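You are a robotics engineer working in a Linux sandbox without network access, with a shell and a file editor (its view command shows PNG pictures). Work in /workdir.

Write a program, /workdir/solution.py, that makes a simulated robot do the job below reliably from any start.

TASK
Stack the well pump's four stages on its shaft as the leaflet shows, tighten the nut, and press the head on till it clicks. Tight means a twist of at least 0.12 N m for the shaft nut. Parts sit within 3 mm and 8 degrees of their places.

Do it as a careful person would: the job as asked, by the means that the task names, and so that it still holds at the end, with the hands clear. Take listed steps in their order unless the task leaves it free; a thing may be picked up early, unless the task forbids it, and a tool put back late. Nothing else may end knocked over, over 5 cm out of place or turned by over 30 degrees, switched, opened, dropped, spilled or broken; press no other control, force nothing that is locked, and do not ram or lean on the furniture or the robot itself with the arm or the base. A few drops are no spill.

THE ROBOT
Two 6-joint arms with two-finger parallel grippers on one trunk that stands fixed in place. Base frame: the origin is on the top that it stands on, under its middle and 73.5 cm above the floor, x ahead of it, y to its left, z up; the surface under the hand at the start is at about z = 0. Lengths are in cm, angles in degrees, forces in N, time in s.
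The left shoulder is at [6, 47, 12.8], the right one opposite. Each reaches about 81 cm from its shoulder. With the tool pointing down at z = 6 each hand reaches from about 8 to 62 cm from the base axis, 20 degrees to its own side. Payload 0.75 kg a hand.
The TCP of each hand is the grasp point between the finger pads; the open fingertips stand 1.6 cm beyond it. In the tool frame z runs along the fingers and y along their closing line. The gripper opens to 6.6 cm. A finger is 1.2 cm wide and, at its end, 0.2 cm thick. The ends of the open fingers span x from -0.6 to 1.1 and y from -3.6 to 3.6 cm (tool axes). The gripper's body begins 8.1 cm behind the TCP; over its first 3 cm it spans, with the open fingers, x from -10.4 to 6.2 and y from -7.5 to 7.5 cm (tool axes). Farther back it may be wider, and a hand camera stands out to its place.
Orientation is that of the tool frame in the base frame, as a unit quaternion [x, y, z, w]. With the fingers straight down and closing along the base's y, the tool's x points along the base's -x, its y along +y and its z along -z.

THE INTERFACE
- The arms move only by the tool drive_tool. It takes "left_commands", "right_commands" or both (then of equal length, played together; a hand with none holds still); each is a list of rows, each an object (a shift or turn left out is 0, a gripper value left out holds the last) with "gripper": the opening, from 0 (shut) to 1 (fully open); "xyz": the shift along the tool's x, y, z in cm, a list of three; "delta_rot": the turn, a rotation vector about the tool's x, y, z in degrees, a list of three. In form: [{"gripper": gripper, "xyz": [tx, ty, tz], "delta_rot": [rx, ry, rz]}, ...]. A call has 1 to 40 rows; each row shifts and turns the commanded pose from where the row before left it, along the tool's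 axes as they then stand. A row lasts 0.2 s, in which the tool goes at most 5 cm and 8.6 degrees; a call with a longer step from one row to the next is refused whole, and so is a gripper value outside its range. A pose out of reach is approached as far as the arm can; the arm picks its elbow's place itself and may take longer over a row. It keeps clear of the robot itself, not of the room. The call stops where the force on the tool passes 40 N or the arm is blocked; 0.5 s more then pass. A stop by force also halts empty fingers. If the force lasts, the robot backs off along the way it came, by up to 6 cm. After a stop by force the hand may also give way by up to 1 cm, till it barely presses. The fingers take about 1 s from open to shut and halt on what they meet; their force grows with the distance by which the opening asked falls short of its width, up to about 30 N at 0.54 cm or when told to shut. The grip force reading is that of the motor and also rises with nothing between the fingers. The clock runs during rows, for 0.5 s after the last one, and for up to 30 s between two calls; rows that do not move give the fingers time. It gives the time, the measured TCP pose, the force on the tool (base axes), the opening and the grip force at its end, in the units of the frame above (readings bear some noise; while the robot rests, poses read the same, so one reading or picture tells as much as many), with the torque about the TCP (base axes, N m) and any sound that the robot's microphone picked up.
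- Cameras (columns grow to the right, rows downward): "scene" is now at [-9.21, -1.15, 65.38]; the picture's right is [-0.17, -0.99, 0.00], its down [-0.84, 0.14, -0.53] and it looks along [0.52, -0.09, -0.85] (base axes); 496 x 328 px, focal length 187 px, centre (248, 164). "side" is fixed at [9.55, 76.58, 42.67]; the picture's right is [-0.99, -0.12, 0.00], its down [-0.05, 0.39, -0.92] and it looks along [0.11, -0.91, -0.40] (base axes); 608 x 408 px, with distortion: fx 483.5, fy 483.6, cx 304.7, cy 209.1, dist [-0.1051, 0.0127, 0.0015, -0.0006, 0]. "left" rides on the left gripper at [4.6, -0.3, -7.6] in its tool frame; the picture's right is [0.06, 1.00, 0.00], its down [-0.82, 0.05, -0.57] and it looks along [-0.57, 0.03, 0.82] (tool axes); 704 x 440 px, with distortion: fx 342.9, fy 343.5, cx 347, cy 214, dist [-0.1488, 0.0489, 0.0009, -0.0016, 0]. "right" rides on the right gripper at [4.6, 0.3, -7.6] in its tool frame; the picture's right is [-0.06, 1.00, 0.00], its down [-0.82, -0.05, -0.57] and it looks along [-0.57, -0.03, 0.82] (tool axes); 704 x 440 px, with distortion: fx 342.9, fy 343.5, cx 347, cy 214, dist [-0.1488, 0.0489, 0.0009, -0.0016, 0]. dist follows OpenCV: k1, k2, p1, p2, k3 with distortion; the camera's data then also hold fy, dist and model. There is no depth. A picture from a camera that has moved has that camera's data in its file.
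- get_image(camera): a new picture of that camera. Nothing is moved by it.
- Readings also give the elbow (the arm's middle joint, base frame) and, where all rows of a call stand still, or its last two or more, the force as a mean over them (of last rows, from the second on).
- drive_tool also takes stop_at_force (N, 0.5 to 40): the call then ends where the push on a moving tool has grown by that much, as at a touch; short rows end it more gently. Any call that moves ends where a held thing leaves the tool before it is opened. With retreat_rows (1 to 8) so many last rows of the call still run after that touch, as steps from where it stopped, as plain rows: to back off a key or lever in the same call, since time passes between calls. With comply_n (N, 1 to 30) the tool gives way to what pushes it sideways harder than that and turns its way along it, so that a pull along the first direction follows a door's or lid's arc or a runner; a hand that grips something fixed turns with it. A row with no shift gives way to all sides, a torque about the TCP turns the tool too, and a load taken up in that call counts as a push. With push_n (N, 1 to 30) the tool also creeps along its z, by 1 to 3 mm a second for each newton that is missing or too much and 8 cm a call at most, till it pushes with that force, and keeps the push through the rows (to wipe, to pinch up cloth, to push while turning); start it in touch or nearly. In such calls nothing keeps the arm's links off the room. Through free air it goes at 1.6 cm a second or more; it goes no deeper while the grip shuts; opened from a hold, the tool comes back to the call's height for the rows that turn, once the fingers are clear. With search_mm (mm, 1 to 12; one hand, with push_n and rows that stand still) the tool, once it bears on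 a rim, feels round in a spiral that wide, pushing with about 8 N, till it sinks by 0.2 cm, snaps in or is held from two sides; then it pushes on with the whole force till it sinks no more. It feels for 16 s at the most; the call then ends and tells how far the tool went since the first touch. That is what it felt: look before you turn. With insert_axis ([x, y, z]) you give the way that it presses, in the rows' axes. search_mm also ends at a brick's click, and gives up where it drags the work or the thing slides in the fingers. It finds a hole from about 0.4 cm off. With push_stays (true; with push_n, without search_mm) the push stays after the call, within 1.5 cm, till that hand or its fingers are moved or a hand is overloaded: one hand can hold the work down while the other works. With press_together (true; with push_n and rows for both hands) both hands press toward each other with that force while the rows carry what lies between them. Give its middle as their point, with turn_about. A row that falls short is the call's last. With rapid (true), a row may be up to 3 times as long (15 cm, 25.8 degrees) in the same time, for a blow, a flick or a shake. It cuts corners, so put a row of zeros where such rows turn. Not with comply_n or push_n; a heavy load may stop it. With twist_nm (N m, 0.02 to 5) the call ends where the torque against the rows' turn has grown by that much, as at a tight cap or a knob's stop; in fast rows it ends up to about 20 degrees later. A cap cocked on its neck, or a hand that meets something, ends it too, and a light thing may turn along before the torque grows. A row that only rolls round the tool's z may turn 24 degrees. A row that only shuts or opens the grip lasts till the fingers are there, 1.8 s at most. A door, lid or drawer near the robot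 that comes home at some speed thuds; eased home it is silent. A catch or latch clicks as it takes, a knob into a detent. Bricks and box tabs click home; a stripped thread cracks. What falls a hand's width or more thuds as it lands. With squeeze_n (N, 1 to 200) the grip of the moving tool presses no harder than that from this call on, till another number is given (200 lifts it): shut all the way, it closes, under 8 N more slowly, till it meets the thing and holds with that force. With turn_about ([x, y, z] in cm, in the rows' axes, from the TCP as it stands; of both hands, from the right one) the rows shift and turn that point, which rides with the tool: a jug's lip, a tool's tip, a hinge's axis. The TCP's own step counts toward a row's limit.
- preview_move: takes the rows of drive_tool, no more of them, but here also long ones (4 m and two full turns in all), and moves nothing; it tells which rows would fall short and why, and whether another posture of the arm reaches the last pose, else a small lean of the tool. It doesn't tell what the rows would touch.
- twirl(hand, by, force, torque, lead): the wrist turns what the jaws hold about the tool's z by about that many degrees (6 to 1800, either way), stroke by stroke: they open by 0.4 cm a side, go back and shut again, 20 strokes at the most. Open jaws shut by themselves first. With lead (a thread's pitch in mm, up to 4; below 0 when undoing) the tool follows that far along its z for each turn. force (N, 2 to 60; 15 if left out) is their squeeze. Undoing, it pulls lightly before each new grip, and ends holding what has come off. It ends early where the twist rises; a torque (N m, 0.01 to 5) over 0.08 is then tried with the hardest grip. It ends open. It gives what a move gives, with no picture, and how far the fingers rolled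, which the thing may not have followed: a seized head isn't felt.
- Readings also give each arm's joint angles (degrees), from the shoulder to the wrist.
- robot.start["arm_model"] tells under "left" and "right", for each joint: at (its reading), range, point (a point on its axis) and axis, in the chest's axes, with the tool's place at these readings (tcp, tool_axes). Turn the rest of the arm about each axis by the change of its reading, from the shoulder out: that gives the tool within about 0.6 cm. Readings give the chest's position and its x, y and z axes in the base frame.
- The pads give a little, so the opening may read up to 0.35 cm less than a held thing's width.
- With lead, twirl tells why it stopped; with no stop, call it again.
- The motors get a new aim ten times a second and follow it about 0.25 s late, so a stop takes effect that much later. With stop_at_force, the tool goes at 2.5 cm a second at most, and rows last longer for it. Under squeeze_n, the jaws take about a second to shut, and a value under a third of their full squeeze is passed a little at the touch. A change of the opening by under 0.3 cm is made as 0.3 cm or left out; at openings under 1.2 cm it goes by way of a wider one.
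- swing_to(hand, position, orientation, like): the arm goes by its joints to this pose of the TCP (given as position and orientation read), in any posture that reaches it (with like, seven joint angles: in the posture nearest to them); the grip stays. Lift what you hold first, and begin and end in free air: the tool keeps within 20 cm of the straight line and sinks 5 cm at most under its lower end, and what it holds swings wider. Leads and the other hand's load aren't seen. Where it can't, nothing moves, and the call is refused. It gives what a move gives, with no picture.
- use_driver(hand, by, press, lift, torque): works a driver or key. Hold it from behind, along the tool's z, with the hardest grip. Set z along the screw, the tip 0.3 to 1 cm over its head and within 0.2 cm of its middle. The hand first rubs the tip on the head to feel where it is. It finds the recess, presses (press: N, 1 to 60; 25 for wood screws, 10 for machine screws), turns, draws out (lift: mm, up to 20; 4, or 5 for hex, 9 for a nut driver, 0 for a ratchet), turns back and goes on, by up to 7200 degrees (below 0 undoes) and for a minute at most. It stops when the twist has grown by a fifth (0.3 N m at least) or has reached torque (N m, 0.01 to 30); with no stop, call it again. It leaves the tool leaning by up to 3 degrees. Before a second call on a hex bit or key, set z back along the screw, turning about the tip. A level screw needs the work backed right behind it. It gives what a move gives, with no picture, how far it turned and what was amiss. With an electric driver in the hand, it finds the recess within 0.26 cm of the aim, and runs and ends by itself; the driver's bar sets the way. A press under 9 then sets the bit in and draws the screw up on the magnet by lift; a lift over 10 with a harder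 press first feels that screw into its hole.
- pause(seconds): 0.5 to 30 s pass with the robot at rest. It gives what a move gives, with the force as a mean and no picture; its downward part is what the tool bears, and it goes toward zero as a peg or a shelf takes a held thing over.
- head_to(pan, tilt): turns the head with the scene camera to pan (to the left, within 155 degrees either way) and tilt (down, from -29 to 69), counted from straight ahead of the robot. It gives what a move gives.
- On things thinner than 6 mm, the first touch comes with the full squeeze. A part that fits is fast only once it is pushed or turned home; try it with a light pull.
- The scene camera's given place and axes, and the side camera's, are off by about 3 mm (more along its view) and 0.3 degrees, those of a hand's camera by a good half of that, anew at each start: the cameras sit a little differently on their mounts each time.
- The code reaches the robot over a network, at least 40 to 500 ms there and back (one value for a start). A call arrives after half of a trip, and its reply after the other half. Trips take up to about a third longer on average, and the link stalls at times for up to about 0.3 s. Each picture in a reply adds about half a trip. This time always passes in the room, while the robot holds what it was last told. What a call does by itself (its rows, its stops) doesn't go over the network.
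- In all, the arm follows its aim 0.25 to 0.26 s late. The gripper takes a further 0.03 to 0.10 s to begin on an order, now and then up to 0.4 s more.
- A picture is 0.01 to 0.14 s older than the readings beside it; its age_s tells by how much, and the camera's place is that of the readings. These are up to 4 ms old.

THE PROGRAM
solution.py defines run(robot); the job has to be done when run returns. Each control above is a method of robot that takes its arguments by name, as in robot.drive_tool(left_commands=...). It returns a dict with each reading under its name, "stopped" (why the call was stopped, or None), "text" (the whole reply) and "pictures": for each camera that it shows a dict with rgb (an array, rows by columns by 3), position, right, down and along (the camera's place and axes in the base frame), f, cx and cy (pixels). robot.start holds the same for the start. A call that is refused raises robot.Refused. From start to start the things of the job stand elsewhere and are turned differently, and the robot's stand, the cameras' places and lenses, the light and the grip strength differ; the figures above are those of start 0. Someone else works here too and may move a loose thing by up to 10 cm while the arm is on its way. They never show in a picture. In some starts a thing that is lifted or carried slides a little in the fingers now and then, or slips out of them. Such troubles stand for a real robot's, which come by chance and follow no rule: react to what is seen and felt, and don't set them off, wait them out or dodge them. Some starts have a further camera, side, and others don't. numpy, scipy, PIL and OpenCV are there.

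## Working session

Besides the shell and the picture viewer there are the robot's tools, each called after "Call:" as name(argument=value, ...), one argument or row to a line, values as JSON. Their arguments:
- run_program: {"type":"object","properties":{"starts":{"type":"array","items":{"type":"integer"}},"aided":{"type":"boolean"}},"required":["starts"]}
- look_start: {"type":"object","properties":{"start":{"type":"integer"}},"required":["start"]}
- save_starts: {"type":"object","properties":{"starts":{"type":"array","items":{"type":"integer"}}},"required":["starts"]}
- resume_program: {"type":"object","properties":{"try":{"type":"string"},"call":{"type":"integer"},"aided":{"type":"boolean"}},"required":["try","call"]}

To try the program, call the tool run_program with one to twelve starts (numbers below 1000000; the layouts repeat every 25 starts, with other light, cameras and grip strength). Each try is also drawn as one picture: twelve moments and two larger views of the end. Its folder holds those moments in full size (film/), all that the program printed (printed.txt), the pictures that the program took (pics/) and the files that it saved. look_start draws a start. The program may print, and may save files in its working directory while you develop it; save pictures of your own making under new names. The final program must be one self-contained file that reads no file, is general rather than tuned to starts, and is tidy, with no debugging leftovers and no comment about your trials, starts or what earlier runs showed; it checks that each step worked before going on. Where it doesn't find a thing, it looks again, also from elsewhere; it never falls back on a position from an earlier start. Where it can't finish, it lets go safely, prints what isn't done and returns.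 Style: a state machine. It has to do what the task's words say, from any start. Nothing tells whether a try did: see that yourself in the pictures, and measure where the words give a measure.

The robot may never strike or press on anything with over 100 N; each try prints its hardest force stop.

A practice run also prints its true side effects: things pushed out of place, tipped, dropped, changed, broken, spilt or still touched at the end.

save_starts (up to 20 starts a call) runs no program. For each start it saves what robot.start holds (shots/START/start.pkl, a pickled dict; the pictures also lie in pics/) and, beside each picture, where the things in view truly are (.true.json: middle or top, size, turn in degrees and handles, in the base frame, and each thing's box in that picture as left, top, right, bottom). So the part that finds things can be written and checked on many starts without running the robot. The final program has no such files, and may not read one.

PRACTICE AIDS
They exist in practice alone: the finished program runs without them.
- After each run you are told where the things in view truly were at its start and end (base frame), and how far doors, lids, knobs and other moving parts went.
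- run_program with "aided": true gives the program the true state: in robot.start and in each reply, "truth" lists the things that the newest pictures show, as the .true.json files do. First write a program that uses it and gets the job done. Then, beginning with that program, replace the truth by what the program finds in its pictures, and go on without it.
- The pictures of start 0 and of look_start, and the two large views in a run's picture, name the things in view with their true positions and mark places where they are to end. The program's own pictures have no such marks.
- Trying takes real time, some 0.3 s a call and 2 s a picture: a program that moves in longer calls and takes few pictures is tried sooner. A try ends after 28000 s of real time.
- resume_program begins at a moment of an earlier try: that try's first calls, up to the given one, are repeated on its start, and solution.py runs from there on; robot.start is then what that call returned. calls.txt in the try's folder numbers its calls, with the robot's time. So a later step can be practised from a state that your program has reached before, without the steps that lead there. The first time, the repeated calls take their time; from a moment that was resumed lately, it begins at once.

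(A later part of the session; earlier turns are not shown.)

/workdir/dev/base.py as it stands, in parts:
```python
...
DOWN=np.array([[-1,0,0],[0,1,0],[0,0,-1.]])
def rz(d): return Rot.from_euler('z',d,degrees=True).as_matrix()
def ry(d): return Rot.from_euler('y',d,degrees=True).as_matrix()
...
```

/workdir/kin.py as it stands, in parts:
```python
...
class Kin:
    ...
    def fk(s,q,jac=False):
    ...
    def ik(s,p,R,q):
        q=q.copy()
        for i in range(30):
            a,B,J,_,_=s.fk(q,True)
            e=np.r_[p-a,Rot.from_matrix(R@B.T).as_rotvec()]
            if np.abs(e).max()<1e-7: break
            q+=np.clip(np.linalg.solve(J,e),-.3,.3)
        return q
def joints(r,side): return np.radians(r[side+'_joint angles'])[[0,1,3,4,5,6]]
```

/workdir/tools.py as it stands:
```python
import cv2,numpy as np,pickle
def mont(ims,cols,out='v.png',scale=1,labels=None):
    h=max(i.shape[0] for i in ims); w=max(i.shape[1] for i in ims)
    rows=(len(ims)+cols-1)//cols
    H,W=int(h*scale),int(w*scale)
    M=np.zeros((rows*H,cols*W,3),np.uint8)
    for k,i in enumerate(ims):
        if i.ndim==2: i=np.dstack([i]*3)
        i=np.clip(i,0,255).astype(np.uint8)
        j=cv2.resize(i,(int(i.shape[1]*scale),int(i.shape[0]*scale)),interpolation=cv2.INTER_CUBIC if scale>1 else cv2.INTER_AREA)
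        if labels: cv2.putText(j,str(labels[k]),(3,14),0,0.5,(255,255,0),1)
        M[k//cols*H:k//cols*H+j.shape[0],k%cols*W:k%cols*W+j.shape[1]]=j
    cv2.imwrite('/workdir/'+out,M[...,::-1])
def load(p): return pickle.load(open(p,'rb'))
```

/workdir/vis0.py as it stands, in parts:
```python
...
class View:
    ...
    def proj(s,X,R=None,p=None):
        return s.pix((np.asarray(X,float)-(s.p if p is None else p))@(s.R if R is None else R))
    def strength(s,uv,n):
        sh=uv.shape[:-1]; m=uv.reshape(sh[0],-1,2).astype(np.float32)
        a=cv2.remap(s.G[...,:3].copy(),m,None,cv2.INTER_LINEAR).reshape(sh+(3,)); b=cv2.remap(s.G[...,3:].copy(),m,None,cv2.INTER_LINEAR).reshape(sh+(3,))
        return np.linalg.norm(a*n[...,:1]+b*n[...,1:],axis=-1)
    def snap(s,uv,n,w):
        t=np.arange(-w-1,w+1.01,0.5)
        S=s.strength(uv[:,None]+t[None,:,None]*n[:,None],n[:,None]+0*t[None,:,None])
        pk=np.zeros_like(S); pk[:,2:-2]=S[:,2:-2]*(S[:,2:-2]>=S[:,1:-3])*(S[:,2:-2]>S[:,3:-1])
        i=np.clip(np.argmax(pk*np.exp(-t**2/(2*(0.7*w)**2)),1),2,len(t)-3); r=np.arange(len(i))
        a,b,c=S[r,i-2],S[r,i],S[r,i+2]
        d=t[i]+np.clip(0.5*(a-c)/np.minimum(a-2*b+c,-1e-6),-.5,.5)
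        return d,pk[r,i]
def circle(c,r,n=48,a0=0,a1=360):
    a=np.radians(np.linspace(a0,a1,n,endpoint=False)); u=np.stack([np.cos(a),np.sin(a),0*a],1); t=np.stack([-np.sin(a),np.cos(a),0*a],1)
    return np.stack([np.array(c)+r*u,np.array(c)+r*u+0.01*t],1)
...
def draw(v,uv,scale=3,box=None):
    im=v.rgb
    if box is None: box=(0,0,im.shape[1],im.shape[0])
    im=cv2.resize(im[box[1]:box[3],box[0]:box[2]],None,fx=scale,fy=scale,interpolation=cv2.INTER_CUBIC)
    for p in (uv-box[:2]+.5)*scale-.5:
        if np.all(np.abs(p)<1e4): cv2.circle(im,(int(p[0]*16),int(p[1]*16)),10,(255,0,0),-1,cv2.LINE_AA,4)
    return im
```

```bash
cd /workdir; cat > an3.py <<'E'
from tools import *; from vis0 import *; from kin import *
from scipy.optimize import least_squares
import sys
np.set_printoptions(precision=2,suppress=True,linewidth=200)
def model(y0,cam):
    C=[]; P=np.array([35.2,y0,0])
    for c in [(25.2,y0+14,3),(25.2,y0+23.2,3),(34.4,y0+14,3),(34.4,y0+23.2,3)]:
        a=np.degrees(np.arctan2(c[1]-cam[1],c[0]-cam[0]))
        C+=[circle(c,2.5,32),circle(c,1.49,12,a-90,a+90)]
    cs=[P+[a*5.5,b*7,2.62] for a,b in((1,1),(1,-1),(-1,-1),(-1,1))]
    for i in range(4): C.append(seg(cs[i],cs[(i+1)%4],20))
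    for a,b in((1,1),(1,-1),(-1,-1),(-1,1)): C.append(circle(P+[a*4.3,b*5.8,3.08],.36,6))
    C.append(circle(P+[0,0,5.55],3,32)); C.append(circle([32.2,y0+31.5,2.16],.9,12)); C.append(circle(P+[0,0,18.5],.35,12))
    return np.concatenate(C)
def nrm(U):
    n=U[...,1,:]-U[...,0,:]; return n[...,::-1]*[1,-1]/np.linalg.norm(n,axis=-1)[...,None]
def locate(v,y0):
    M=model(y0,v.p); C=(M-v.p)@v.R; M=M[(C[:,0,2]>3)&(np.hypot(C[:,0,0],C[:,0,1])<1.5*C[:,0,2])]
    G=v.G; v.G=cv2.GaussianBlur(G,(0,0),2.0); C=(M[::2]-v.p)@v.R
    g=np.radians(np.array(np.meshgrid(np.arange(-6,6.1,.6),np.arange(-6,6.1,.6),np.arange(-6,6.1,1.5))).reshape(3,-1).T)
    U=v.pix(np.einsum('pkj,nji->npki',C,rv(g))); n=nrm(U); a=v.strength(U[:,:,0],n); b=v.strength(U[:,:,0],n[...,::-1]*[1,-1])
    sc=(np.maximum(a-b,0)/(a+.02)).sum(1); v.G=G
    x=np.r_[v.R@g[np.argmax(sc)],0,0,0]
    f0=lambda x:v.proj(M,rv(x[:3])@v.R,v.p+x[3:])
    for w in (7,5,4,3,2,2,1.5):
        U=f0(x); n=nrm(U); d,s=v.snap(U[:,0],n,w); t=U[:,0]+d[:,None]*n; m=s>.02
        r=least_squares(lambda x:np.r_[((f0(x)[:,0]-t)*n).sum(1)*m,x[3:]*.3],x,loss='cauchy',f_scale=w/4,max_nfev=10); x=r.x
    ok=(np.abs(r.fun[:-3])<.5)&m
    H=r.jac.T@r.jac; return x,ok.sum(),np.linalg.inv(H+1e-9*np.eye(6))*.3**2
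for s in (1,4,6):
    LOG,MOV,y0,T,st=load(f'runs/005_start{s}/log.pkl'); out=[]
    for l in LOG:
        v=View(l['pic']); x,n,cov=locate(v,y0)
        out.append(dict(side=l['side'],r=l['r'],cp=l['cp'],cR=l['cR'],R0=v.R,p0=v.p,x=x,n=n,cov=cov,name=l['name']))
    pickle.dump((out,st),open(f'an3_{s}.pkl','wb'))
    for o in out[::5]: print(s,o['side'],o['n'],np.degrees(o['x'][:3]),o['x'][3:],np.sqrt(np.diag(o['cov']))[3:])
E
time python3 an3.py
```

```text
1 right 187 [-5.62  0.11 -0.82] [ 0.3  -0.16  0.11] [0.02 0.02 0.03]
1 right 221 [-5.13 -0.87 -0.33] [ 0.94 -0.35  0.  ] [0.04 0.02 0.03]
1 right 123 [-4.58  0.25 -0.48] [ 1.01 -0.01 -0.83] [0.07 0.03 0.07]
1 right 179 [-5.51  0.67 -1.15] [ 0.16 -0.02  0.28] [0.06 0.03 0.04]
1 right 120 [-4.84  2.38  0.56] [ 0.34 -0.2   0.08] [0.06 0.04 0.07]
1 right 139 [-5.66  1.06 -0.41] [ 0.51 -0.14  0.65] [0.04 0.03 0.05]
1 left 157 [-0.3  -0.3  -0.28] [-0.05  0.16  0.49] [0.06 0.03 0.04]
1 left 99 [-0.36 -0.56 -0.06] [-0.23  0.12  0.41] [0.06 0.04 0.06]
1 left 194 [-0.36 -0.22 -0.16] [-0.08  0.06  0.57] [0.03 0.03 0.02]
1 left 148 [-0.16 -0.58 -0.13] [-0.21  0.07  0.56] [0.06 0.03 0.05]
1 left 146 [-0.36 -0.2  -0.19] [0.02 0.1  0.58] [0.07 0.04 0.04]
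1 left 124 [ 0.03 -0.32 -0.18] [-0.09 -0.06  0.54] [0.02 0.01 0.01]
4 right 149 [-0.85 -0.3  -0.72] [-0.15  0.38  0.41] [0.05 0.03 0.05]
4 right 218 [-0.63 -0.12 -0.54] [-0.16  0.21  0.21] [0.04 0.02 0.02]
4 right 159 [-0.95 -0.28 -0.84] [-0.29  0.32  0.55] [0.06 0.03 0.05]
4 right 212 [-0.7  -0.39 -0.75] [-0.18  0.39  0.15] [0.03 0.02 0.02]
4 right 189 [-0.98  0.   -0.71] [-0.3   0.16  0.62] [0.04 0.03 0.04]
4 right 173 [-0.56  0.02 -0.34] [0.08 0.24 0.12] [0.06 0.03 0.03]
4 left 87 [-0.96  0.63  2.47] [-0.42  0.09  0.42] [0.02 0.03 0.03]
4 left 86 [-1.07  0.53  2.64] [-0.66  0.01  0.32] [0.07 0.05 0.05]
4 left 155 [-1.83  0.67  2.38] [-0.35 -0.24  0.48] [0.04 0.04 0.02]
4 left 120 [-1.52  0.92  2.73] [-0.44 -0.25  0.47] [0.05 0.04 0.03]
4 left 163 [-1.48  0.82  2.72] [-0.52 -0.08  0.36] [0.04 0.03 0.03]
4 left 151 [-1.46  0.36  2.87] [-0.35 -0.41  0.41] [0.02 0.01 0.02]
6 right 132 [-0.46 -0.4  -1.48] [0.07 0.28 0.12] [0.07 0.03 0.05]
6 right 204 [-0.59  0.1  -1.65] [-0.1  -0.05  0.59] [0.04 0.02 0.03]
6 right 129 [-0.78 -0.22 -1.68] [-0.11  0.03  0.77] [0.07 0.03 0.08]
6 right 216 [-1.03  0.27 -1.27] [ 0.02 -0.13  0.52] [0.05 0.02 0.05]
6 right 234 [-0.85  0.79 -1.07] [ 0.03 -0.2   0.58] [0.05 0.02 0.04]
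6 right 221 [-1.26 -0.18 -1.71] [-0.05 -0.01  0.94] [0.04 0.02 0.04]
6 left 122 [1.69 1.68 0.45] [0.16 0.12 0.36] [0.06 0.03 0.06]
6 left 59 [2.23 0.4  1.22] [0.41 0.1  0.44] [0.02 0.04 0.04]
6 left 150 [ 1.55 -0.35  1.85] [0.3  0.04 0.51] [0.04 0.04 0.02]
6 left 124 [1.65 1.51 0.55] [0.03 0.22 0.14] [0.05 0.03 0.05]
6 left 267 [ 1.89 -0.25  1.7 ] [0.26 0.18 0.52] [0.03 0.02 0.02]
6 left 87 [1.26 1.2  0.36] [0.15 0.09 0.43] [0.03 0.01 0.02]
real	1m5.665s
user	1m7.009s
sys	0m2.787s
```

```bash
cd /workdir; cat > an4.py <<'E'
from tools import *; from kin import *
from scipy.optimize import least_squares
np.set_printoptions(precision=2,suppress=True,linewidth=220)
def mount(side):
    s=1 if side=='right' else -1
    return np.array([4.63,.27*s,-7.6]),rv(np.radians([-26.9,-28.5,90.2] if s==1 else [-28.1,-26.42,83.6]))
def grav(K,q):
    p,R,J,A,P=K.fk(q,True)
    ms=[(.8,(P[1]+P[2])/2+(P[2]-P[1])*.2,1),(.75,(P[2]+P[4])/2,2),(.9,p-R[:,2]*12,5)]
    t=np.zeros(6)
    for m,c,last in ms:
        for j in range(last+1): t[j]+=A[j]@np.cross((c-P[j])/100,[0,0,-9.81*m])
    return t
for s in (1,4,6):
  out,st=load(f'an3_{s}.pkl')
  for side in('right','left'):
    K=Kin(st,side); mp,mR=mount(side); D=[]
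    for o in out:
        if o['side']!=side or o['n']<85: continue
        r=o['r']; q=K.ik(np.array(r[side+'_position']),o['R0']@mR.T,joints(r,side)); qc=K.ik(o['cp'],o['cR'],q)
        D.append((q,qc-q,grav(K,q),rv(o['x'][:3])@o['R0'],o['p0']+o['x'][3:],np.linalg.cholesky(np.linalg.inv(o['cov']+np.diag([.001**2]*3+[.02**2]*3))).T,o['R0']@mR.T))
    def raw(x):
        E=[]
        for q,e,g,R,p,W,_ in D:
            a,B=K.fk(q+np.radians(x[:6]+x[6:12]*g+x[12:18]*np.tanh(np.degrees(e)/.2)))
            Rc=B@rv(np.radians(x[18:21]))@mR; pc=a+B@(mp+x[21:24])+x[24:27]
            E.append(np.r_[Rot.from_matrix(R@Rc.T).as_rotvec(),p-pc])
        return np.array(E)
    for name,sig in (('off',[3]*6+[1e-4]*12+[.2]*3+[.15]*3+[1e-4]*3),('+grav',[3]*6+[1]*6+[1e-4]*6+[.2]*3+[.15]*3+[1e-4]*3),('+lash',[3]*6+[1]*6+[.5]*6+[.2]*3+[.15]*3+[1e-4]*3),('+base',[3]*6+[1]*6+[.5]*6+[.2]*3+[.15]*3+[.5]*3)):
        sig=np.array(sig)
        r=least_squares(lambda z:np.r_[np.concatenate([d[5]@e for d,e in zip(D,raw(z*sig))]),z],np.zeros(27),loss='soft_l1',max_nfev=12)
        x=r.x*sig; E=raw(x); 
        print(s,side,name,len(D),'cost %.0f'%r.cost,'rot',np.degrees(np.median(np.abs(E[:,:3]),0)),'pos',np.median(np.abs(E[:,3:]),0))
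    print('   off',x[:6],'grav',x[6:12],'lash',x[12:18],'\n   cam',x[18:24],x[24:])
E
time python3 an4.py
```

```text
1 right off 26 cost 514 rot [0.14 0.26 0.11] pos [0.14 0.18 0.22]
1 right +grav 26 cost 425 rot [0.11 0.31 0.09] pos [0.16 0.21 0.08]
1 right +lash 26 cost 480 rot [0.18 0.27 0.24] pos [0.18 0.22 0.11]
1 right +base 26 cost 203 rot [0.1  0.14 0.07] pos [0.08 0.06 0.05]
   off [ 1.07  0.44 -0.21 -3.73  3.98  1.07] grav [ 0.    0.01 -0.03  0.22  0.2  -0.  ] lash [ 0.06 -0.08 -0.07  0.    0.05 -0.05] 
   cam [-0.1   0.07  0.   -0.02  0.02  0.02] [1.04 0.3  0.15]
1 left off 30 cost 93 rot [0.09 0.05 0.05] pos [0.05 0.04 0.04]
1 left +grav 30 cost 92 rot [0.09 0.05 0.05] pos [0.05 0.04 0.04]
1 left +lash 30 cost 88 rot [0.09 0.07 0.06] pos [0.04 0.04 0.04]
1 left +base 30 cost 80 rot [0.08 0.05 0.06] pos [0.04 0.03 0.03]
   off [-0.22 -0.23 -0.13 -0.01  0.11 -0.41] grav [ 0.   -0.   -0.01  0.25  0.21  0.  ] lash [0.04 0.01 0.01 0.01 0.02 0.02] 
   cam [-0.01 -0.11  0.01 -0.04 -0.04 -0.05] [-0.19 -0.04  0.2 ]
4 right off 25 cost 125 rot [0.1  0.08 0.07] pos [0.05 0.06 0.08]
4 right +grav 25 cost 114 rot [0.12 0.08 0.06] pos [0.04 0.05 0.07]
4 right +lash 25 cost 113 rot [0.11 0.08 0.06] pos [0.04 0.05 0.08]
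4 right +base 25 cost 90 rot [0.08 0.04 0.05] pos [0.05 0.03 0.06]
   off [ 0.1   0.39 -0.34 -0.72  0.44  0.65] grav [-0.    0.02  0.   -0.2   0.28 -0.  ] lash [ 0.01  0.01 -0.    0.02 -0.   -0.01] 
   cam [-0.05 -0.08 -0.01  0.13  0.14  0.09] [-0.09  0.06  0.57]
4 left off 28 cost 116 rot [0.09 0.07 0.08] pos [0.04 0.05 0.05]
4 left +grav 28 cost 106 rot [0.1  0.07 0.08] pos [0.03 0.05 0.04]
4 left +lash 28 cost 117 rot [0.09 0.09 0.09] pos [0.03 0.04 0.05]
4 left +base 28 cost 129 rot [0.09 0.07 0.09] pos [0.04 0.04 0.04]
   off [-0.19 -0.5   0.09  0.87 -0.26  2.58] grav [-0.    0.02 -0.05  0.05 -0.01  0.  ] lash [ 0.07  0.02  0.05  0.02 -0.05  0.02] 
   cam [ 0.01  0.01 -0.01  0.01 -0.03 -0.02] [-0.16 -0.04  0.1 ]
6 right off 26 cost 163 rot [0.05 0.08 0.06] pos [0.06 0.08 0.07]
6 right +grav 26 cost 151 rot [0.05 0.08 0.06] pos [0.07 0.06 0.07]
6 right +lash 26 cost 145 rot [0.05 0.09 0.07] pos [0.07 0.06 0.08]
6 right +base 26 cost 111 rot [0.07 0.09 0.05] pos [0.06 0.03 0.06]
   off [ 0.24  0.04 -0.48 -0.79  0.48  1.68] grav [ 0.    0.02  0.13 -0.13 -0.09 -0.  ] lash [ 0.08  0.06  0.02 -0.02 -0.02 -0.01] 
   cam [ 0.06  0.08  0.    0.18  0.02 -0.16] [0.19 0.15 0.61]
6 left off 29 cost 168 rot [0.09 0.09 0.05] pos [0.08 0.05 0.05]
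6 left +grav 29 cost 133 rot [0.07 0.12 0.04] pos [0.07 0.07 0.04]
6 left +lash 29 cost 128 rot [0.06 0.11 0.05] pos [0.06 0.06 0.03]
6 left +base 29 cost 70 rot [0.09 0.05 0.04] pos [0.04 0.02 0.03]
   off [ 0.36 -0.11 -0.06 -1.59  1.29  1.83] grav [-0.   -0.    0.02 -0.01 -0.1  -0.  ] lash [ 0.04 -0.    0.02  0.16  0.01  0.01] 
   cam [-0.04  0.21 -0.02  0.08  0.11 -0.21] [ 0.44 -0.19  0.22]
real	0m35.527s
user	0m35.588s
sys	0m0.084s
```

```bash
cd /workdir
python3 - <<'E'
from tools import *; from kin import *
np.set_printoptions(precision=2,suppress=True,linewidth=220)
for s in (1,4,6):
  LOG,MOV,y0,T,st=load(f'runs/005_start{s}/log.pkl')
  for side in('left','right'):
    K=Kin(st,side); E=[]; last=None
    for m in MOV:
        if m['side']!=side: continue
        r=m['r']; q=K.ik(np.array(r[side+'_position']),Rot.from_quat(r[side+'_orientation']).as_matrix(),joints(r,side)); qc=K.ik(m['cp'],m['cR'],q)
        E.append((np.degrees(qc-q),np.degrees(qc-last) if last is not None else q*0,m['cp'],np.array(r[side+'_position']),r[side+'_ft_force'],r['t'])); last=qc
    e=np.array([x[0] for x in E[2:30]]); d=np.array([x[1] for x in E[2:30]])
    print(s,side,'pos-move err',np.array([np.median(e[d[:,j]>2,j]) for j in range(6)]),'neg',np.array([np.median(e[d[:,j]<-2,j]) for j in range(6)]),'sd',np.array([np.std(e[d[:,j]>2,j]) for j in range(6)]))
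    if s==4 and side=='left':
        for x in E[-49:-2]: print(x[2],x[3]-x[2],x[0],x[4],x[5])
E
```

```text
1 left pos-move err [-0.01  0.3   0.41  0.08  0.    0.23] neg [ 0.02 -0.84 -0.22  0.06 -0.34 -0.03] sd [0.09 0.2  0.25 0.23 0.24 0.23]
1 right pos-move err [ 0.11  0.7  -0.18 -0.17  0.4   0.02] neg [ 0.16 -0.09 -0.89 -0.02  0.16 -0.19] sd [0.2  0.17 0.25 0.31 0.2  0.37]
4 left pos-move err [-0.34  0.11  0.17  0.89  0.13  0.06] neg [-0.29 -0.81 -0.74  0.65 -0.2  -0.28] sd [0.16 0.26 0.32 0.23 0.21 0.16]
[32.09 22.37 13.03] [ 0.2   0.27 -0.26] [ 0.42 -0.45  0.1   0.18 -0.33  0.58] [2.8, -1.7, 0.6] 172.9
[32.19 22.37 13.03] [ 0.09  0.28 -0.27] [ 0.26 -0.31 -0.06  0.3  -0.35  0.34] [1.2, -1.3, 1.0] 174.2
[32.29 22.37 13.03] [-0.01  0.28 -0.27] [ 0.05 -0.14 -0.26  0.58 -0.28 -0.06] [0.8, -0.2, 1.1] 175.2
[32.39 22.37 13.03] [-0.1   0.27 -0.26] [-0.08 -0.02 -0.37  0.64 -0.29 -0.08] [-0.1, -0.7, -0.7] 176.2
[32.49 22.37 13.03] [-0.11  0.33 -0.25] [-0.01  0.09 -0.45  0.59 -0.3   0.02] [-1.7, 0.7, -1.2] 177.1
[32.59 22.37 13.03] [-0.1   0.42 -0.24] [ 0.04  0.16 -0.49  0.71 -0.43 -0.13] [-2.3, 2.1, -0.6] 178.1
[32.69 22.37 13.03] [-0.19  0.4  -0.23] [-0.13  0.26 -0.56  0.82 -0.49 -0.36] [-1.4, 1.5, 0.6] 179.0
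[32.79 22.37 13.03] [-0.22  0.44 -0.26] [-0.05  0.29 -0.62  0.62 -0.52 -0.04] [-2.8, 2.1, 0.4] 179.9
[32.89 22.37 13.03] [-0.18  0.49 -0.3 ] [ 0.09  0.27 -0.68  0.56 -0.41  0.12] [-2.8, 2.6, -1.4] 180.9
[32.79 22.37 13.03] [-0.06  0.47 -0.27] [ 0.18  0.15 -0.54  0.64 -0.33  0.04] [-1.4, 0.1, -0.9] 182.0
[32.69 22.37 13.03] [ 0.04  0.45 -0.26] [ 0.42 -0.   -0.34  0.2  -0.34  0.57] [-0.6, 0.0, 0.6] 183.0
[32.59 22.37 13.03] [ 0.1   0.35 -0.24] [ 0.4  -0.13 -0.22  0.2  -0.18  0.53] [-0.1, -0.4, -0.7] 184.0
[32.49 22.37 13.03] [ 0.17  0.31 -0.24] [ 0.45 -0.27 -0.08  0.16 -0.17  0.61] [0.4, 0.0, -0.2] 184.9
[32.39 22.37 13.03] [ 0.21  0.28 -0.23] [ 0.43 -0.3  -0.07  0.31 -0.04  0.5 ] [1.4, -2.7, 0.2] 185.9
[32.29 22.37 13.03] [ 0.26  0.24 -0.23] [ 0.45 -0.42  0.04  0.3  -0.03  0.53] [0.4, -1.7, -0.6] 186.8
[32.19 22.37 13.03] [ 0.28  0.13 -0.24] [ 0.33 -0.61  0.21  0.39 -0.04  0.34] [2.4, -2.4, -0.8] 187.8
[32.09 22.37 13.03] [ 0.31  0.09 -0.2 ] [ 0.32 -0.67  0.35  0.36 -0.12  0.37] [2.4, -2.4, -0.2] 188.7
[31.99 22.37 13.03] [ 0.34  0.13 -0.19] [ 0.43 -0.64  0.34  0.28 -0.11  0.53] [2.2, -2.8, -0.9] 189.7
[31.89 22.37 13.03] [ 0.25  0.1  -0.22] [ 0.24 -0.59  0.23  0.43 -0.1   0.25] [2.8, -2.2, 0.1] 190.6
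[31.79 22.37 13.03] [ 0.25  0.11 -0.24] [ 0.2  -0.58  0.14  0.64  0.01 -0.11] [2.3, -2.3, 0.0] 191.6
[31.69 22.37 13.03] [ 0.3   0.14 -0.19] [ 0.41 -0.5   0.15  0.29  0.09  0.48] [3.0, -2.3, 0.1] 192.5
[31.59 22.37 13.03] [ 0.34  0.19 -0.26] [ 0.46 -0.59  0.11  0.47  0.12  0.25] [2.5, -1.3, -0.6] 193.5
[31.49 22.37 13.03] [ 0.26  0.07 -0.2 ] [ 0.32 -0.53  0.14  0.24  0.17  0.41] [2.9, -2.4, 0.4] 194.4
[31.49 22.37 13.23] [ 0.21  0.09 -0.42] [ 0.17 -0.74 -0.06  0.61  0.3  -0.03] [2.3, -1.0, -0.2] 195.4
[31.49 22.37 13.43] [ 0.09  0.23 -0.57] [ 0.12 -0.67 -0.33  0.71  0.15 -0.17] [1.9, -2.1, -1.9] 196.4
[31.49 22.37 13.63] [ 0.03  0.31 -0.75] [ 0.16 -0.76 -0.53  0.64  0.18 -0.15] [0.8, -0.6, -2.2] 197.3
[31.49 22.37 13.83] [-0.08  0.37 -0.84] [ 0.01 -0.64 -0.83  0.87  0.24 -0.35] [-0.3, -0.1, -2.2] 198.3
[31.49 22.37 14.03] [-0.04  0.34 -0.85] [ 0.15 -0.72 -0.75  0.54  0.3   0.02] [0.6, -0.3, -2.0] 199.3
[31.49 22.37 14.23] [-0.05  0.37 -0.94] [ 0.04 -0.75 -0.93  0.94  0.44 -0.52] [0.2, 0.0, -3.1] 200.3
[31.49 22.37 14.43] [-0.1   0.38 -0.89] [-0.03 -0.61 -0.95  0.94  0.32 -0.55] [-0.1, -0.7, -2.3] 201.2
[31.49 22.37 14.63] [-0.08  0.41 -0.91] [ 0.02 -0.68 -0.89  0.91  0.17 -0.45] [0.2, 0.1, -1.8] 202.1
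[31.49 22.37 14.43] [-0.08  0.39 -0.68] [ 0.04 -0.44 -0.67  0.72 -0.09 -0.14] [-0.4, 0.2, -0.6] 203.1
[31.49 22.37 14.23] [-0.03  0.27 -0.4 ] [ 0.   -0.29 -0.34  0.6  -0.23 -0.01] [-0.7, -0.9, -0.2] 204.0
[31.49 22.37 14.03] [ 0.09  0.17 -0.11] [ 0.04 -0.15 -0.01  0.59 -0.26 -0.  ] [-0.2, 0.3, 1.7] 205.0
[31.49 22.37 13.83] [0.09 0.15 0.05] [ 0.07  0.1  -0.01  0.48 -0.18  0.1 ] [0.5, -0.6, 1.7] 205.9
[31.49 22.37 13.63] [0.1  0.15 0.19] [ 0.04  0.25  0.09  0.56 -0.32  0.09] [1.2, -0.2, 1.9] 206.8
[31.49 22.37 13.43] [0.12 0.14 0.26] [ 0.13  0.31  0.17  0.33 -0.36  0.34] [0.2, -0.1, 1.6] 207.8
[31.49 22.37 13.23] [0.12 0.12 0.29] [ 0.1   0.31  0.23  0.33 -0.43  0.33] [0.0, -0.3, 2.3] 208.7
[31.49 22.37 13.03] [0.06 0.12 0.24] [ 0.02  0.35  0.09  0.37 -0.34  0.31] [0.5, 0.0, 2.5] 209.6
[31.49 22.37 12.83] [0.1  0.15 0.29] [ 0.09  0.39  0.16  0.38 -0.44  0.16] [1.0, -0.6, 1.0] 210.6
[31.49 22.37 12.63] [0.1  0.15 0.3 ] [ 0.11  0.4   0.17  0.31 -0.45  0.35] [-1.1, -0.4, 2.0] 211.6
[31.49 22.37 12.43] [0.12 0.12 0.28] [ 0.1   0.32  0.21  0.33 -0.41  0.31] [-0.3, 0.1, 1.7] 212.5
[31.49 22.37 12.23] [0.13 0.11 0.26] [ 0.06  0.31  0.13  0.53 -0.27  0.11] [0.2, -0.6, 2.5] 213.5
[31.49 22.37 12.23] [0.12 0.12 0.17] [ 0.03  0.18  0.11  0.6  -0.29  0.02] [0.4, 0.6, 1.8] 216.1
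[31.49 22.37 12.23] [0.1  0.14 0.12] [ 0.03  0.19  0.    0.65 -0.19 -0.04] [0.1, 0.4, 1.8] 218.7
[31.49 22.37 12.23] [0.06 0.18 0.09] [ 0.04  0.27 -0.14  0.62 -0.12  0.1 ] [0.0, 0.7, 1.3] 221.2
[31.49 22.37 12.23] [0.05 0.19 0.06] [ 0.04  0.27 -0.2   0.64 -0.06  0.06] [-0.4, -0.5, 0.8] 223.8
4 right pos-move err [-0.18  0.08  0.12  0.78  0.43  0.12] neg [-0.24 -0.9  -0.65  0.58  0.05 -0.32] sd [0.19 0.25 0.44 0.44 0.33 0.36]
6 left pos-move err [-0.23  0.13  0.13  0.59  0.33 -0.05] neg [-0.35 -0.57 -0.6   0.53 -0.24 -0.27] sd [0.12 0.19 0.25 0.16 0.16 0.25]
6 right pos-move err [-0.33 -0.16  0.19  1.33  0.03 -0.31] neg [-0.35 -1.18 -0.45  1.   -0.19 -0.58] sd [0.12 0.17 0.2  0.18 0.22 0.22]
```

```bash
cd /workdir; cat > dev/e4.py <<'E'
np.set_printoptions(precision=2,suppress=True,linewidth=220)
class JA:
    def __init__(s,robot,side):
        s.robot=robot; s.side=side; s.K=Kin(robot.start,side); s.take(robot.start); s.qc=s.q.copy()
    def take(s,r):
        s.r=r; s.p=np.array(r[s.side+'_position'],float); s.R=Rot.from_quat(r[s.side+'_orientation']).as_matrix()
        q=joints(r,s.side)
        p,R,J,_,_=s.K.fk(q,True); W=np.diag([1/.005]*3+[1/.0007]*3)
        A=np.vstack([W@J,np.eye(6)/.0005]); s.q=q+np.linalg.lstsq(A,np.r_[W@np.r_[s.p-p,Rot.from_matrix(s.R@R.T).as_rotvec()],np.zeros(6)],rcond=None)[0]
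    def swing(s,p,R):
        r=s.robot.swing_to(hand=s.side,position=list(map(float,p)),orientation=Rot.from_matrix(R).as_quat().tolist()); s.take(r); s.qc=s.K.ik(np.array(p,float),R,s.q); return r
    def drive(s,Q,**k):
        rows=[]; p,R=s.K.fk(s.qc)
        for q in Q:
            a,B=s.K.fk(q); rows.append({'xyz':(R.T@(a-p)).tolist(),'delta_rot':Rot.from_matrix(R.T@B).as_rotvec(degrees=True).tolist()}); p,R=a,B
        s.qc=Q[-1].copy(); r=s.robot.drive_tool(**{s.side+'_commands':rows},**k); s.take(r); return r
    def err(s): return np.degrees(s.qc-s.q)
def run(robot):
    A=JA(robot,'right')
    print(robot.preview_move(right_commands=[{'xyz':[0,0,-1]}])['text'])
    print(robot.preview_move(right_commands=[{'xyz':[-30,20,-1]}])['text'])
    r=A.swing([34,-14,24],rz(50)@DOWN@ry(-20)); print(r['t'],A.err())
    r=A.swing([34,-14,24],rz(50)@DOWN@ry(-20)); print(r['t'],A.err())
    for j in range(6):
        q0=A.qc.copy(); o=[]
        for d in (1.5,1.2,.9,.6,.3,0,-.3,-.6,-.9,-.6,-.3,0,.3,.6,0):
            q=q0.copy(); q[j]+=np.radians(d); A.drive([q]); o.append(A.err()[j])
        print('joint',j,np.array(o))
    for p,yaw,t in (([34,-14,24],50,20),([35,-10,22],50,35),([25,-25,8],0,0),([47,-20,8],30,20),([20,-32,8],0,0)):
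        A.swing([A.p[0],A.p[1],24],A.R) if A.p[2]<20 else 0
        A.swing([p[0],p[1],24],rz(yaw)@DOWN@ry(-t)) if p[2]<20 else 0
        A.swing(p,rz(yaw)@DOWN@ry(-t)); print('at',p,np.degrees(A.q),'err',A.err())
        q0=A.qc.copy(); pat=np.radians([0,1,-1,0,.7,0])
        for s in (1,-1):
            A.drive([q0+s*np.radians([1,1.5,1.5,1,1.5,1]),q0]); e0=A.err()
            A.drive([q0+pat*a*(-1)**i for i,a in enumerate(np.linspace(1.3,.3,10))]+[q0]); print('  before',e0,'after',A.err(),A.p-p)
        o=[]
        for k in range(1,7):
            P=np.array(p)-[0,0,.4*k]; A.drive([A.K.ik(P,rz(yaw)@DOWN@ry(-t),A.qc)]); print('   down',A.err(),A.p-P)
    A.swing([30,-25,24],DOWN)
    for r in (52,53,54,54.5,55):
        P=np.array([6+r*.7,-47+r*.714,19.2])
        try: print(r,robot.preview_move(right_commands=[{'xyz':(DOWN.T@(P-[30,-25,24])).tolist()}])['text'][:200])
        except Exception as e: print(e)
E
cat dev/base.py kin.py dev/e4.py > solution.py
```

```text
(no output)
```

Call:
run_program(
  starts=[0],
)

```text
start 0: the program ran to its end; ended at 153 s after 161 calls; force stops 0; side effects: none; picture: runs/006_start0/film.png
truly, at the start (base frame, cm): stage impeller middle [25.2, 4.0, 2.4], turned -90.0 degrees; steel spacer middle [46.8, -2.2, 1.8], turned -55.0 degrees; stage diffuser middle [15.7, -31.3, 2.0], turned 87.0 degrees; stage impeller middle [25.2, 13.2, 2.4], turned -78.0 degrees; steel spacer middle [45.4, 10.1, 1.8], turned -84.0 degrees; stage diffuser middle [20.9, -15.3, 2.6], turned -47.0 degrees; stage impeller middle [34.4, 4.0, 2.4], turned -66.0 degrees; steel spacer middle [44.7, -7.5, 1.8], turned 57.0 degrees; stage diffuser middle [34.5, -38.9, 2.6], turned -98.0 degrees; stage impeller middle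 [34.4, 13.2, 2.4], turned -54.0 degrees; steel spacer middle [47.7, 21.4, 1.8], turned 51.0 degrees; stage diffuser middle [46.6, -43.0, 2.6], turned 53.0 degrees; bronze bush middle [15.8, 21.6, 0.8], turned -61.0 degrees; bearing spider middle [47.1, -21.1, 2.5], turned -9.0 degrees; shaft washer middle [32.2, 21.5, 2.1], turned -90.0 degrees; shaft nut middle [24.9, -24.2, 2.0], turned -24.0 degrees
truly, at the end (base frame, cm): stage impeller middle [25.2, 4.0, 2.4], turned -90.0 degrees; steel spacer middle [46.8, -2.2, 1.8], turned -55.0 degrees; stage diffuser middle [15.7, -31.3, 2.0], turned 87.0 degrees; stage impeller middle [25.2, 13.2, 2.4], turned -78.0 degrees; steel spacer middle [45.4, 10.1, 1.8], turned -84.0 degrees; stage diffuser middle [20.9, -15.3, 2.6], turned -47.0 degrees; stage impeller middle [34.4, 4.0, 2.4], turned -66.0 degrees; steel spacer middle [44.7, -7.5, 1.8], turned 57.0 degrees; stage diffuser middle [34.5, -38.9, 2.6], turned -98.0 degrees; stage impeller middle [34.4, 13.2, 2.4], turned -54.0 degrees; steel spacer middle [47.7, 21.4, 1.8], turned 51.0 degrees; stage diffuser middle [46.6, -43.0, 2.6], turned 53.0 degrees; bronze bush middle [15.8, 21.6, 0.8], turned -61.0 degrees; bearing spider middle [47.1, -21.1, 2.5], turned -9.0 degrees; shaft washer middle [32.2, 21.5, 2.1], turned -90.0 degrees; shaft nut middle [24.9, -24.2, 2.0], turned -24.0 degrees
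-0.1 ] [ 0.05 -0.08 -0.52]
   down [ 0.11 -0.31 -0.08 -0.09 -0.08 -0.05] [ 0.05 -0.05 -0.33]
   down [ 0.11 -0.22 -0.24 -0.1  -0.03 -0.09] [ 0.01 -0.1  -0.36]
   down [ 0.11 -0.16 -0.13 -0.16 -0.   -0.09] [ 0.02 -0.06 -0.22]
at [25, -25, 8] [ 49.2   -5.16 125.7    0.11  59.58  48.99] err [-0.03  0.01 -0.03 -0.06 -0.07  0.11]
  before [-0.04 -1.14 -0.97 -0.17  0.03  0.19] after [-0.07 -0.57 -0.46  0.02 -0.22  0.19] [-0.29 -0.29 -0.49]
  before [ 0.29 -0.1   0.06  0.08  0.13  0.32] after [-0.03 -0.54 -0.41 -0.05 -0.28 -0.1 ] [-0.28 -0.28 -0.45]
   down [-0.02 -0.29  0.04 -0.03 -0.31 -0.11] [-0.09 -0.07 -0.13]
   down [-0.01 -0.35  0.35 -0.02 -0.41 -0.1 ] [ 0.02  0.04 -0.02]
   down [-0.01 -0.56  0.31 -0.02 -0.17 -0.1 ] [ 0.05  0.07 -0.15]
   down [-0.02 -0.45  0.27 -0.02 -0.25 -0.  ] [ 0.01  0.04 -0.11]
   down [-0.02 -0.3   0.24 -0.02 -0.38 -0.  ] [-0.02  0.   -0.05]
   down [-0.01 -0.37  0.2  -0.01 -0.22 -0.  ] [ 0.    0.01 -0.11]
at [47, -20, 8] [34.02 18.53 96.65 -1.89 45.32  4.84] err [-0.11 -0.22 -0.04  0.02 -0.12  0.11]
  before [-0.32 -1.4  -0.55 -0.19 -0.46 -0.06] after [-0.03 -1.36 -0.46 -0.08  0.09 -0.13] [-0.32 -0.16 -1.42]
  before [-0.26 -0.8   0.3   0.46 -0.03 -0.54] after [-0.09 -1.17 -0.37  0.03 -0.33 -0.06] [-0.39 -0.18 -1.25]
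   down [-0.1  -0.82 -0.02 -0.   -0.58 -0.02] [-0.28 -0.09 -0.78]
   down [-0.1  -0.55  0.08 -0.01 -0.53  0.01] [-0.2  -0.03 -0.48]
   down [-0.01 -0.22  0.1  -0.04 -0.5   0.14] [-0.12 -0.06 -0.19]
   down [-0.   -0.34  0.28 -0.06 -0.58  0.17] [-0.07 -0.03 -0.2 ]
   down [-0.   -0.29  0.33 -0.09 -0.61  0.13] [-0.05 -0.01 -0.13]
   down [-0.04  0.05  0.23 -0.01 -0.57  0.07] [-0.06  0.    0.11]
at [20, -32, 8] [ 47.12 -21.53 141.24  -0.07  60.52  47.21] err [-0.16 -0.06  0.15  0.11 -0.28 -0.32]
  before [-0.41 -0.5  -1.09  0.02 -0.16 -0.52] after [-0.12 -0.6  -0.31  0.11  0.22 -0.24] [-0.12 -0.11 -0.35]
  before [0.4  0.11 0.18 0.25 0.15 0.18] after [ 0.13 -0.3  -0.34 -0.02  0.02 -0.04] [-0.13 -0.19 -0.26]
   down [ 0.15 -0.02  0.12  0.01 -0.35 -0.03] [ 0.01 -0.07  0.05]
   down [ 0.15  0.04  0.08  0.03 -0.26 -0.  ] [ 0.02 -0.07  0.05]
   down [ 0.13  0.09  0.02  0.02 -0.34 -0.01] [-0.03 -0.11  0.05]
   down [ 0.13  0.06  0.22  0.02 -0.42 -0.01] [ 0.04 -0.03  0.11]
   down [ 0.14  0.08  0.21  0.03 -0.51 -0.01] [ 0.02 -0.06  0.12]
   down [ 0.11  0.04  0.24  0.01 -0.44 -0.02] [ 0.03 -0.02  0.12]
52 every row is in reach
53 every row is in reach
54 every row is in reach
54.5 every row is in reach
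55 every row is in reach
```

```bash
cd /workdir; head -c 5200 $(ls -d runs/*|tail -1)/printed.txt
```

```text
every row is in reach
right hand would fall short: row 1 (row 1: the arm is stretched; short by 31.1 cm and 0.0 degrees; no clear posture reaches the last pose from here)
1.7 [-0.17 -1.51 -0.02 -0.   -0.31 -0.17]
2.5 [-0.17 -1.48 -0.1   0.02 -0.3  -0.17]
joint 0 [ 0.05 -0.26 -0.26 -0.31 -0.26 -0.22 -0.1  -0.31 -0.3   0.03  0.1   0.05  0.34  0.23 -0.02]
joint 1 [-0.27 -0.63 -0.93 -1.26 -1.55 -1.61 -1.45 -1.43 -1.42 -1.09 -0.74 -0.44 -0.24 -0.16 -0.77]
joint 2 [-0.02 -0.43 -0.65 -0.8  -0.94 -1.18 -1.05 -0.97 -0.57 -0.32 -0.06 -0.23 -0.11 -0.08 -0.69]
joint 3 [ 0.04 -0.08 -0.34 -0.39 -0.14 -0.16 -0.18 -0.28 -0.37 -0.06 -0.06  0.24 -0.07  0.23 -0.16]
joint 4 [-0.04 -0.14 -0.4  -0.31 -0.09 -0.3   0.19 -0.11  0.01  0.37  0.26  0.58  0.46  0.04 -0.39]
joint 5 [-0.07 -0.07 -0.37 -0.34 -0.43 -0.45  0.26 -0.07  0.02  0.36  0.42  0.37  0.26  0.36 -0.03]
at [34, -14, 24] [49.53  1.64 89.39  0.2  70.11 -0.42] err [ 0.09 -0.68 -0.5  -0.06  0.09 -0.03]
  before [-0.15 -1.01 -1.3  -0.24 -0.02 -0.16] after [ 0.02 -0.82 -0.6   0.14  0.11 -0.03] [ 0.04 -0.05 -0.99]
  before [ 0.47 -0.76 -0.43  0.06  0.17  0.46] after [ 0.01 -0.86 -0.79  0.14  0.22 -0.18] [ 0.02 -0.06 -1.13]
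   down [ 0.01 -0.82 -0.43  0.14  0.13 -0.18] [ 0.07  0.   -0.88]
   down [ 0.01 -0.82 -0.36  0.14  0.08 -0.18] [ 0.07  0.   -0.84]
   down [-0.   -0.81 -0.4   0.13  0.08 -0.19] [ 0.04 -0.01 -0.86]
   down [ 0.   -0.77 -0.52  0.12  0.18 -0.14] [ 0.03 -0.03 -0.89]
   down [-0.   -0.71 -0.49  0.13  0.07 -0.16] [ 0.   -0.06 -0.84]
   down [-0.   -0.65 -0.65  0.14  0.22 -0.22] [-0.02 -0.09 -0.88]
at [35, -10, 22] [52.42  1.46 98.66 -1.76 47.07  3.11] err [ 0.1  -1.56 -0.05 -0.22 -0.5   0.28]
  before [ 0.25 -1.53 -0.95 -0.5  -0.39  0.47] after [-0.09 -1.21 -0.59  0.25 -0.03 -0.21] [-0.04 -0.03 -1.41]
  before [ 0.21 -0.51  0.01  0.21  0.08  0.29] after [ 0.13 -0.8  -0.68  0.03  0.07 -0.1 ] [ 0.02 -0.16 -1.13]
   down [ 0.13 -0.72 -0.38  0.01  0.06 -0.03] [ 0.08 -0.08 -0.85]
   down [ 0.11 -0.6  -0.11 -0.04 -0.19 -0.03] [ 0.06 -0.06 -0.61]
   down [ 0.12 -0.45 -0.2  -0.05 -0.07 -0.1 ] [ 0.05 -0.08 -0.52]
   down [ 0.11 -0.31 -0.08 -0.09 -0.08 -0.05] [ 0.05 -0.05 -0.33]
   down [ 0.11 -0.22 -0.24 -0.1  -0.03 -0.09] [ 0.01 -0.1  -0.36]
   down [ 0.11 -0.16 -0.13 -0.16 -0.   -0.09] [ 0.02 -0.06 -0.22]
at [25, -25, 8] [ 49.2   -5.16 125.7    0.11  59.58  48.99] err [-0.03  0.01 -0.03 -0.06 -0.07  0.11]
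  before [-0.04 -1.14 -0.97 -0.17  0.03  0.19] after [-0.07 -0.57 -0.46  0.02 -0.22  0.19] [-0.29 -0.29 -0.49]
  before [ 0.29 -0.1   0.06  0.08  0.13  0.32] after [-0.03 -0.54 -0.41 -0.05 -0.28 -0.1 ] [-0.28 -0.28 -0.45]
   down [-0.02 -0.29  0.04 -0.03 -0.31 -0.11] [-0.09 -0.07 -0.13]
   down [-0.01 -0.35  0.35 -0.02 -0.41 -0.1 ] [ 0.02  0.04 -0.02]
   down [-0.01 -0.56  0.31 -0.02 -0.17 -0.1 ] [ 0.05  0.07 -0.15]
   down [-0.02 -0.45  0.27 -0.02 -0.25 -0.  ] [ 0.01  0.04 -0.11]
   down [-0.02 -0.3   0.24 -0.02 -0.38 -0.  ] [-0.02  0.   -0.05]
   down [-0.01 -0.37  0.2  -0.01 -0.22 -0.  ] [ 0.    0.01 -0.11]
at [47, -20, 8] [34.02 18.53 96.65 -1.89 45.32  4.84] err [-0.11 -0.22 -0.04  0.02 -0.12  0.11]
  before [-0.32 -1.4  -0.55 -0.19 -0.46 -0.06] after [-0.03 -1.36 -0.46 -0.08  0.09 -0.13] [-0.32 -0.16 -1.42]
  before [-0.26 -0.8   0.3   0.46 -0.03 -0.54] after [-0.09 -1.17 -0.37  0.03 -0.33 -0.06] [-0.39 -0.18 -1.25]
   down [-0.1  -0.82 -0.02 -0.   -0.58 -0.02] [-0.28 -0.09 -0.78]
   down [-0.1  -0.55  0.08 -0.01 -0.53  0.01] [-0.2  -0.03 -0.48]
   down [-0.01 -0.22  0.1  -0.04 -0.5   0.14] [-0.12 -0.06 -0.19]
   down [-0.   -0.34  0.28 -0.06 -0.58  0.17] [-0.07 -0.03 -0.2 ]
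   down [-0.   -0.29  0.33 -0.09 -0.61  0.13] [-0.05 -0.01 -0.13]
   down [-0.04  0.05  0.23 -0.01 -0.57  0.07] [-0.06  0.    0.11]
at [20, -32, 8] [ 47.12 -21.53 141.24  -0.07  60.52  47.21] err [-0.16 -0.06  0.15  0.11 -0.28 -0.32]
  before [-0.41 -0.5  -1.09  0.02 -0.16 -0.52] after [-0.12 -0.6  -0.31  0.11  0.22 -0.24] [-0.12 -0.11 -0.35]
  before [0.4  0.11 0.18 0.25 0.15 0.18] after [ 0.13 -0.3  -0.34 -0.02  0.02 -0.04] [-0.13 -0.19 -0.26]
   down [ 0.15 -0.02  0.12  0.01 -0.35 -0.03] [ 0.01 -0.07  0.05]
   down [ 0.15  0.04  0.08  0.03 -0.26 -0.  ] [ 0.02 -0.07  0.05]
   down [ 0.13  0.09  0.02  0.02 -0.34 -0.01] [-0.03 -0.11  0.05]
   down [ 0.13  0.06  0.22  0.02 -0.42 -0.01] [ 0.04 -0.03  0.11]
   down [ 0.14  0.08  0.21  0.03 -0.51 -0.01] [ 0.02 -0.06  0.12]
   down [ 0.11  0.04  0.24  0.01 -0.44 -0.02] [ 0.03 -0.02  0.12]
52 every row is in reach
53 every row is in reach
54 every row is in reach
54.5 every row is in reach
55 every row is in reach
```

```bash
cd /workdir
cat > fing.py <<'E'
from tools import *; from vis0 import *
from scipy.optimize import least_squares
np.set_printoptions(precision=3,suppress=True,linewidth=200)
def mount(side):
    s=1 if side=='right' else -1
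    return np.array([4.63,.27*s,-7.6]),rv(np.radians([-26.9,-28.5,90.2] if s==1 else [-28.1,-26.42,83.6]))
V=[]
for s in range(0,40):
    st=load(f'shots/{s}/start.pkl')
    for side in('left','right'):
        v=View(st['pictures'][side]); v.p,v.R=mount(side); v.w=st[side+'_gripper_width']; V.append(v)
L=load('runs/004_start0/log.pkl')
X=[]
for l in L[27:31]+[L[21]]:
    v=View(l['pic']); v.p,v.R=mount('left'); v.w=l['r']['left_gripper_width']; X.append(v)
def model(g,w):
    C=[]
    for s in(1,-1):
        y=s*(w/2+g[0])
        C+=[seg([g[1]+.1,y,g[3]],[g[2]-.1,y,g[4]],12),seg([g[1]+g[5]*.3,y,g[3]-.3],[g[1]+g[5]*4,y,g[3]-4],16),seg([g[2]+g[6]*.2,y+s*(g[7]+g[8]*.2),g[4]-.2],[g[2]+g[6]*2.2,y+s*(g[7]+g[8]*2.2),g[4]-2.2],12)]
    return np.concatenate(C)
def nrm(U):
    n=U[...,1,:]-U[...,0,:]; return n[...,::-1]*[1,-1]/np.linalg.norm(n,axis=-1)[...,None]
g=np.array([0,-.6,.6,1.6,1.6,-.22,.22,.1,.45])
v=V[1]; mont([draw(v,v.proj(model(g,v.w))[:,0],2,(100,100,620,330))]+[draw(v,v.proj(model(g,v.w))[:,0],2,(100,100,620,330)) for v in (V[0],X[1],X[3])],2)
pickle.dump((V[:0],),open('/tmp/x','wb'))
if __name__=='__main__':
  import sys
  VV=V[:40]+X; xs=np.zeros((len(VV),6))
  P=lambda v,g,x:v.proj(model(g,v.w),v.R@rv(x[:3]),v.p+x[3:])
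  for w in (12,8,5,3,2):
    T=[]
    for v,x in zip(VV,xs):
        U=P(v,g,x); n=nrm(U); d,s=v.snap(U[:,0],n,w); T.append((U[:,0]+d[:,None]*n,n,s>.01))
    def un(z):
        x=z[9:].reshape(-1,6); return np.vstack([x,np.tile(x[0],(5,1))])
    res=lambda z:np.concatenate([((P(v,z[:9],x)[:,0]-t)*n).sum(1)*m for v,x,(t,n,m) in zip(VV,un(z),T)]+[(z[9:].reshape(-1,6)/([.003]*3+[.12]*3)*.3).ravel()])
    from scipy.sparse import lil_matrix
    S=lil_matrix((len(VV)*80+240,249)); S[:len(VV)*80,:9]=1
    for i in range(45): j=i if i<40 else 0; S[i*80:i*80+80,9+6*j:15+6*j]=1
    for i in range(240): S[len(VV)*80+i,9+i]=1
    r=least_squares(res,np.r_[g,xs[:40].ravel()],jac_sparsity=S,loss='soft_l1',f_scale=w/4,x_scale='jac',max_nfev=25); g=r.x[:9]; xs=un(r.x)
    print(g,np.median(np.abs(r.fun)),xs[:40].mean(0),xs[:40].std(0))
  mont([draw(VV[i],P(VV[i],g,xs[i])[:,0],1.8,(100,100,620,330)) for i in (1,2,41,43)],2)
E
python3 fing.py
```

```text
[ 0.023 -0.26   0.762  1.31   1.728 -0.235  0.142 -0.117  0.59 ] 0.5411287347572448 [-0.008  0.017  0.001 -0.002 -0.168  0.01 ] [0.044 0.045 0.008 0.323 0.413 0.334]
[ 0.066 -0.29   0.654  1.785  1.681 -0.187  0.255  0.179  0.195] 0.2967673228526166 [-0.017  0.014 -0.     0.039 -0.133  0.026] [0.049 0.046 0.004 0.34  0.456 0.362]
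[ 0.074 -0.347  0.648  1.76   1.746 -0.174  0.266  0.189  0.163] 0.1595651390938964 [-0.017  0.012 -0.001  0.048 -0.113  0.043] [0.047 0.044 0.004 0.33  0.442 0.341]
[ 0.052 -0.317  0.666  1.703  1.699 -0.172  0.268  0.221  0.167] 0.11600926156010472 [-0.017  0.011 -0.     0.058 -0.102  0.06 ] [0.045 0.041 0.004 0.33  0.412 0.33 ]
[ 0.026 -0.274  0.698  1.642  1.638 -0.171  0.261  0.242  0.201] 0.09030984375893052 [-0.017  0.011 -0.     0.069 -0.098  0.069] [0.044 0.04  0.005 0.323 0.396 0.322]
```

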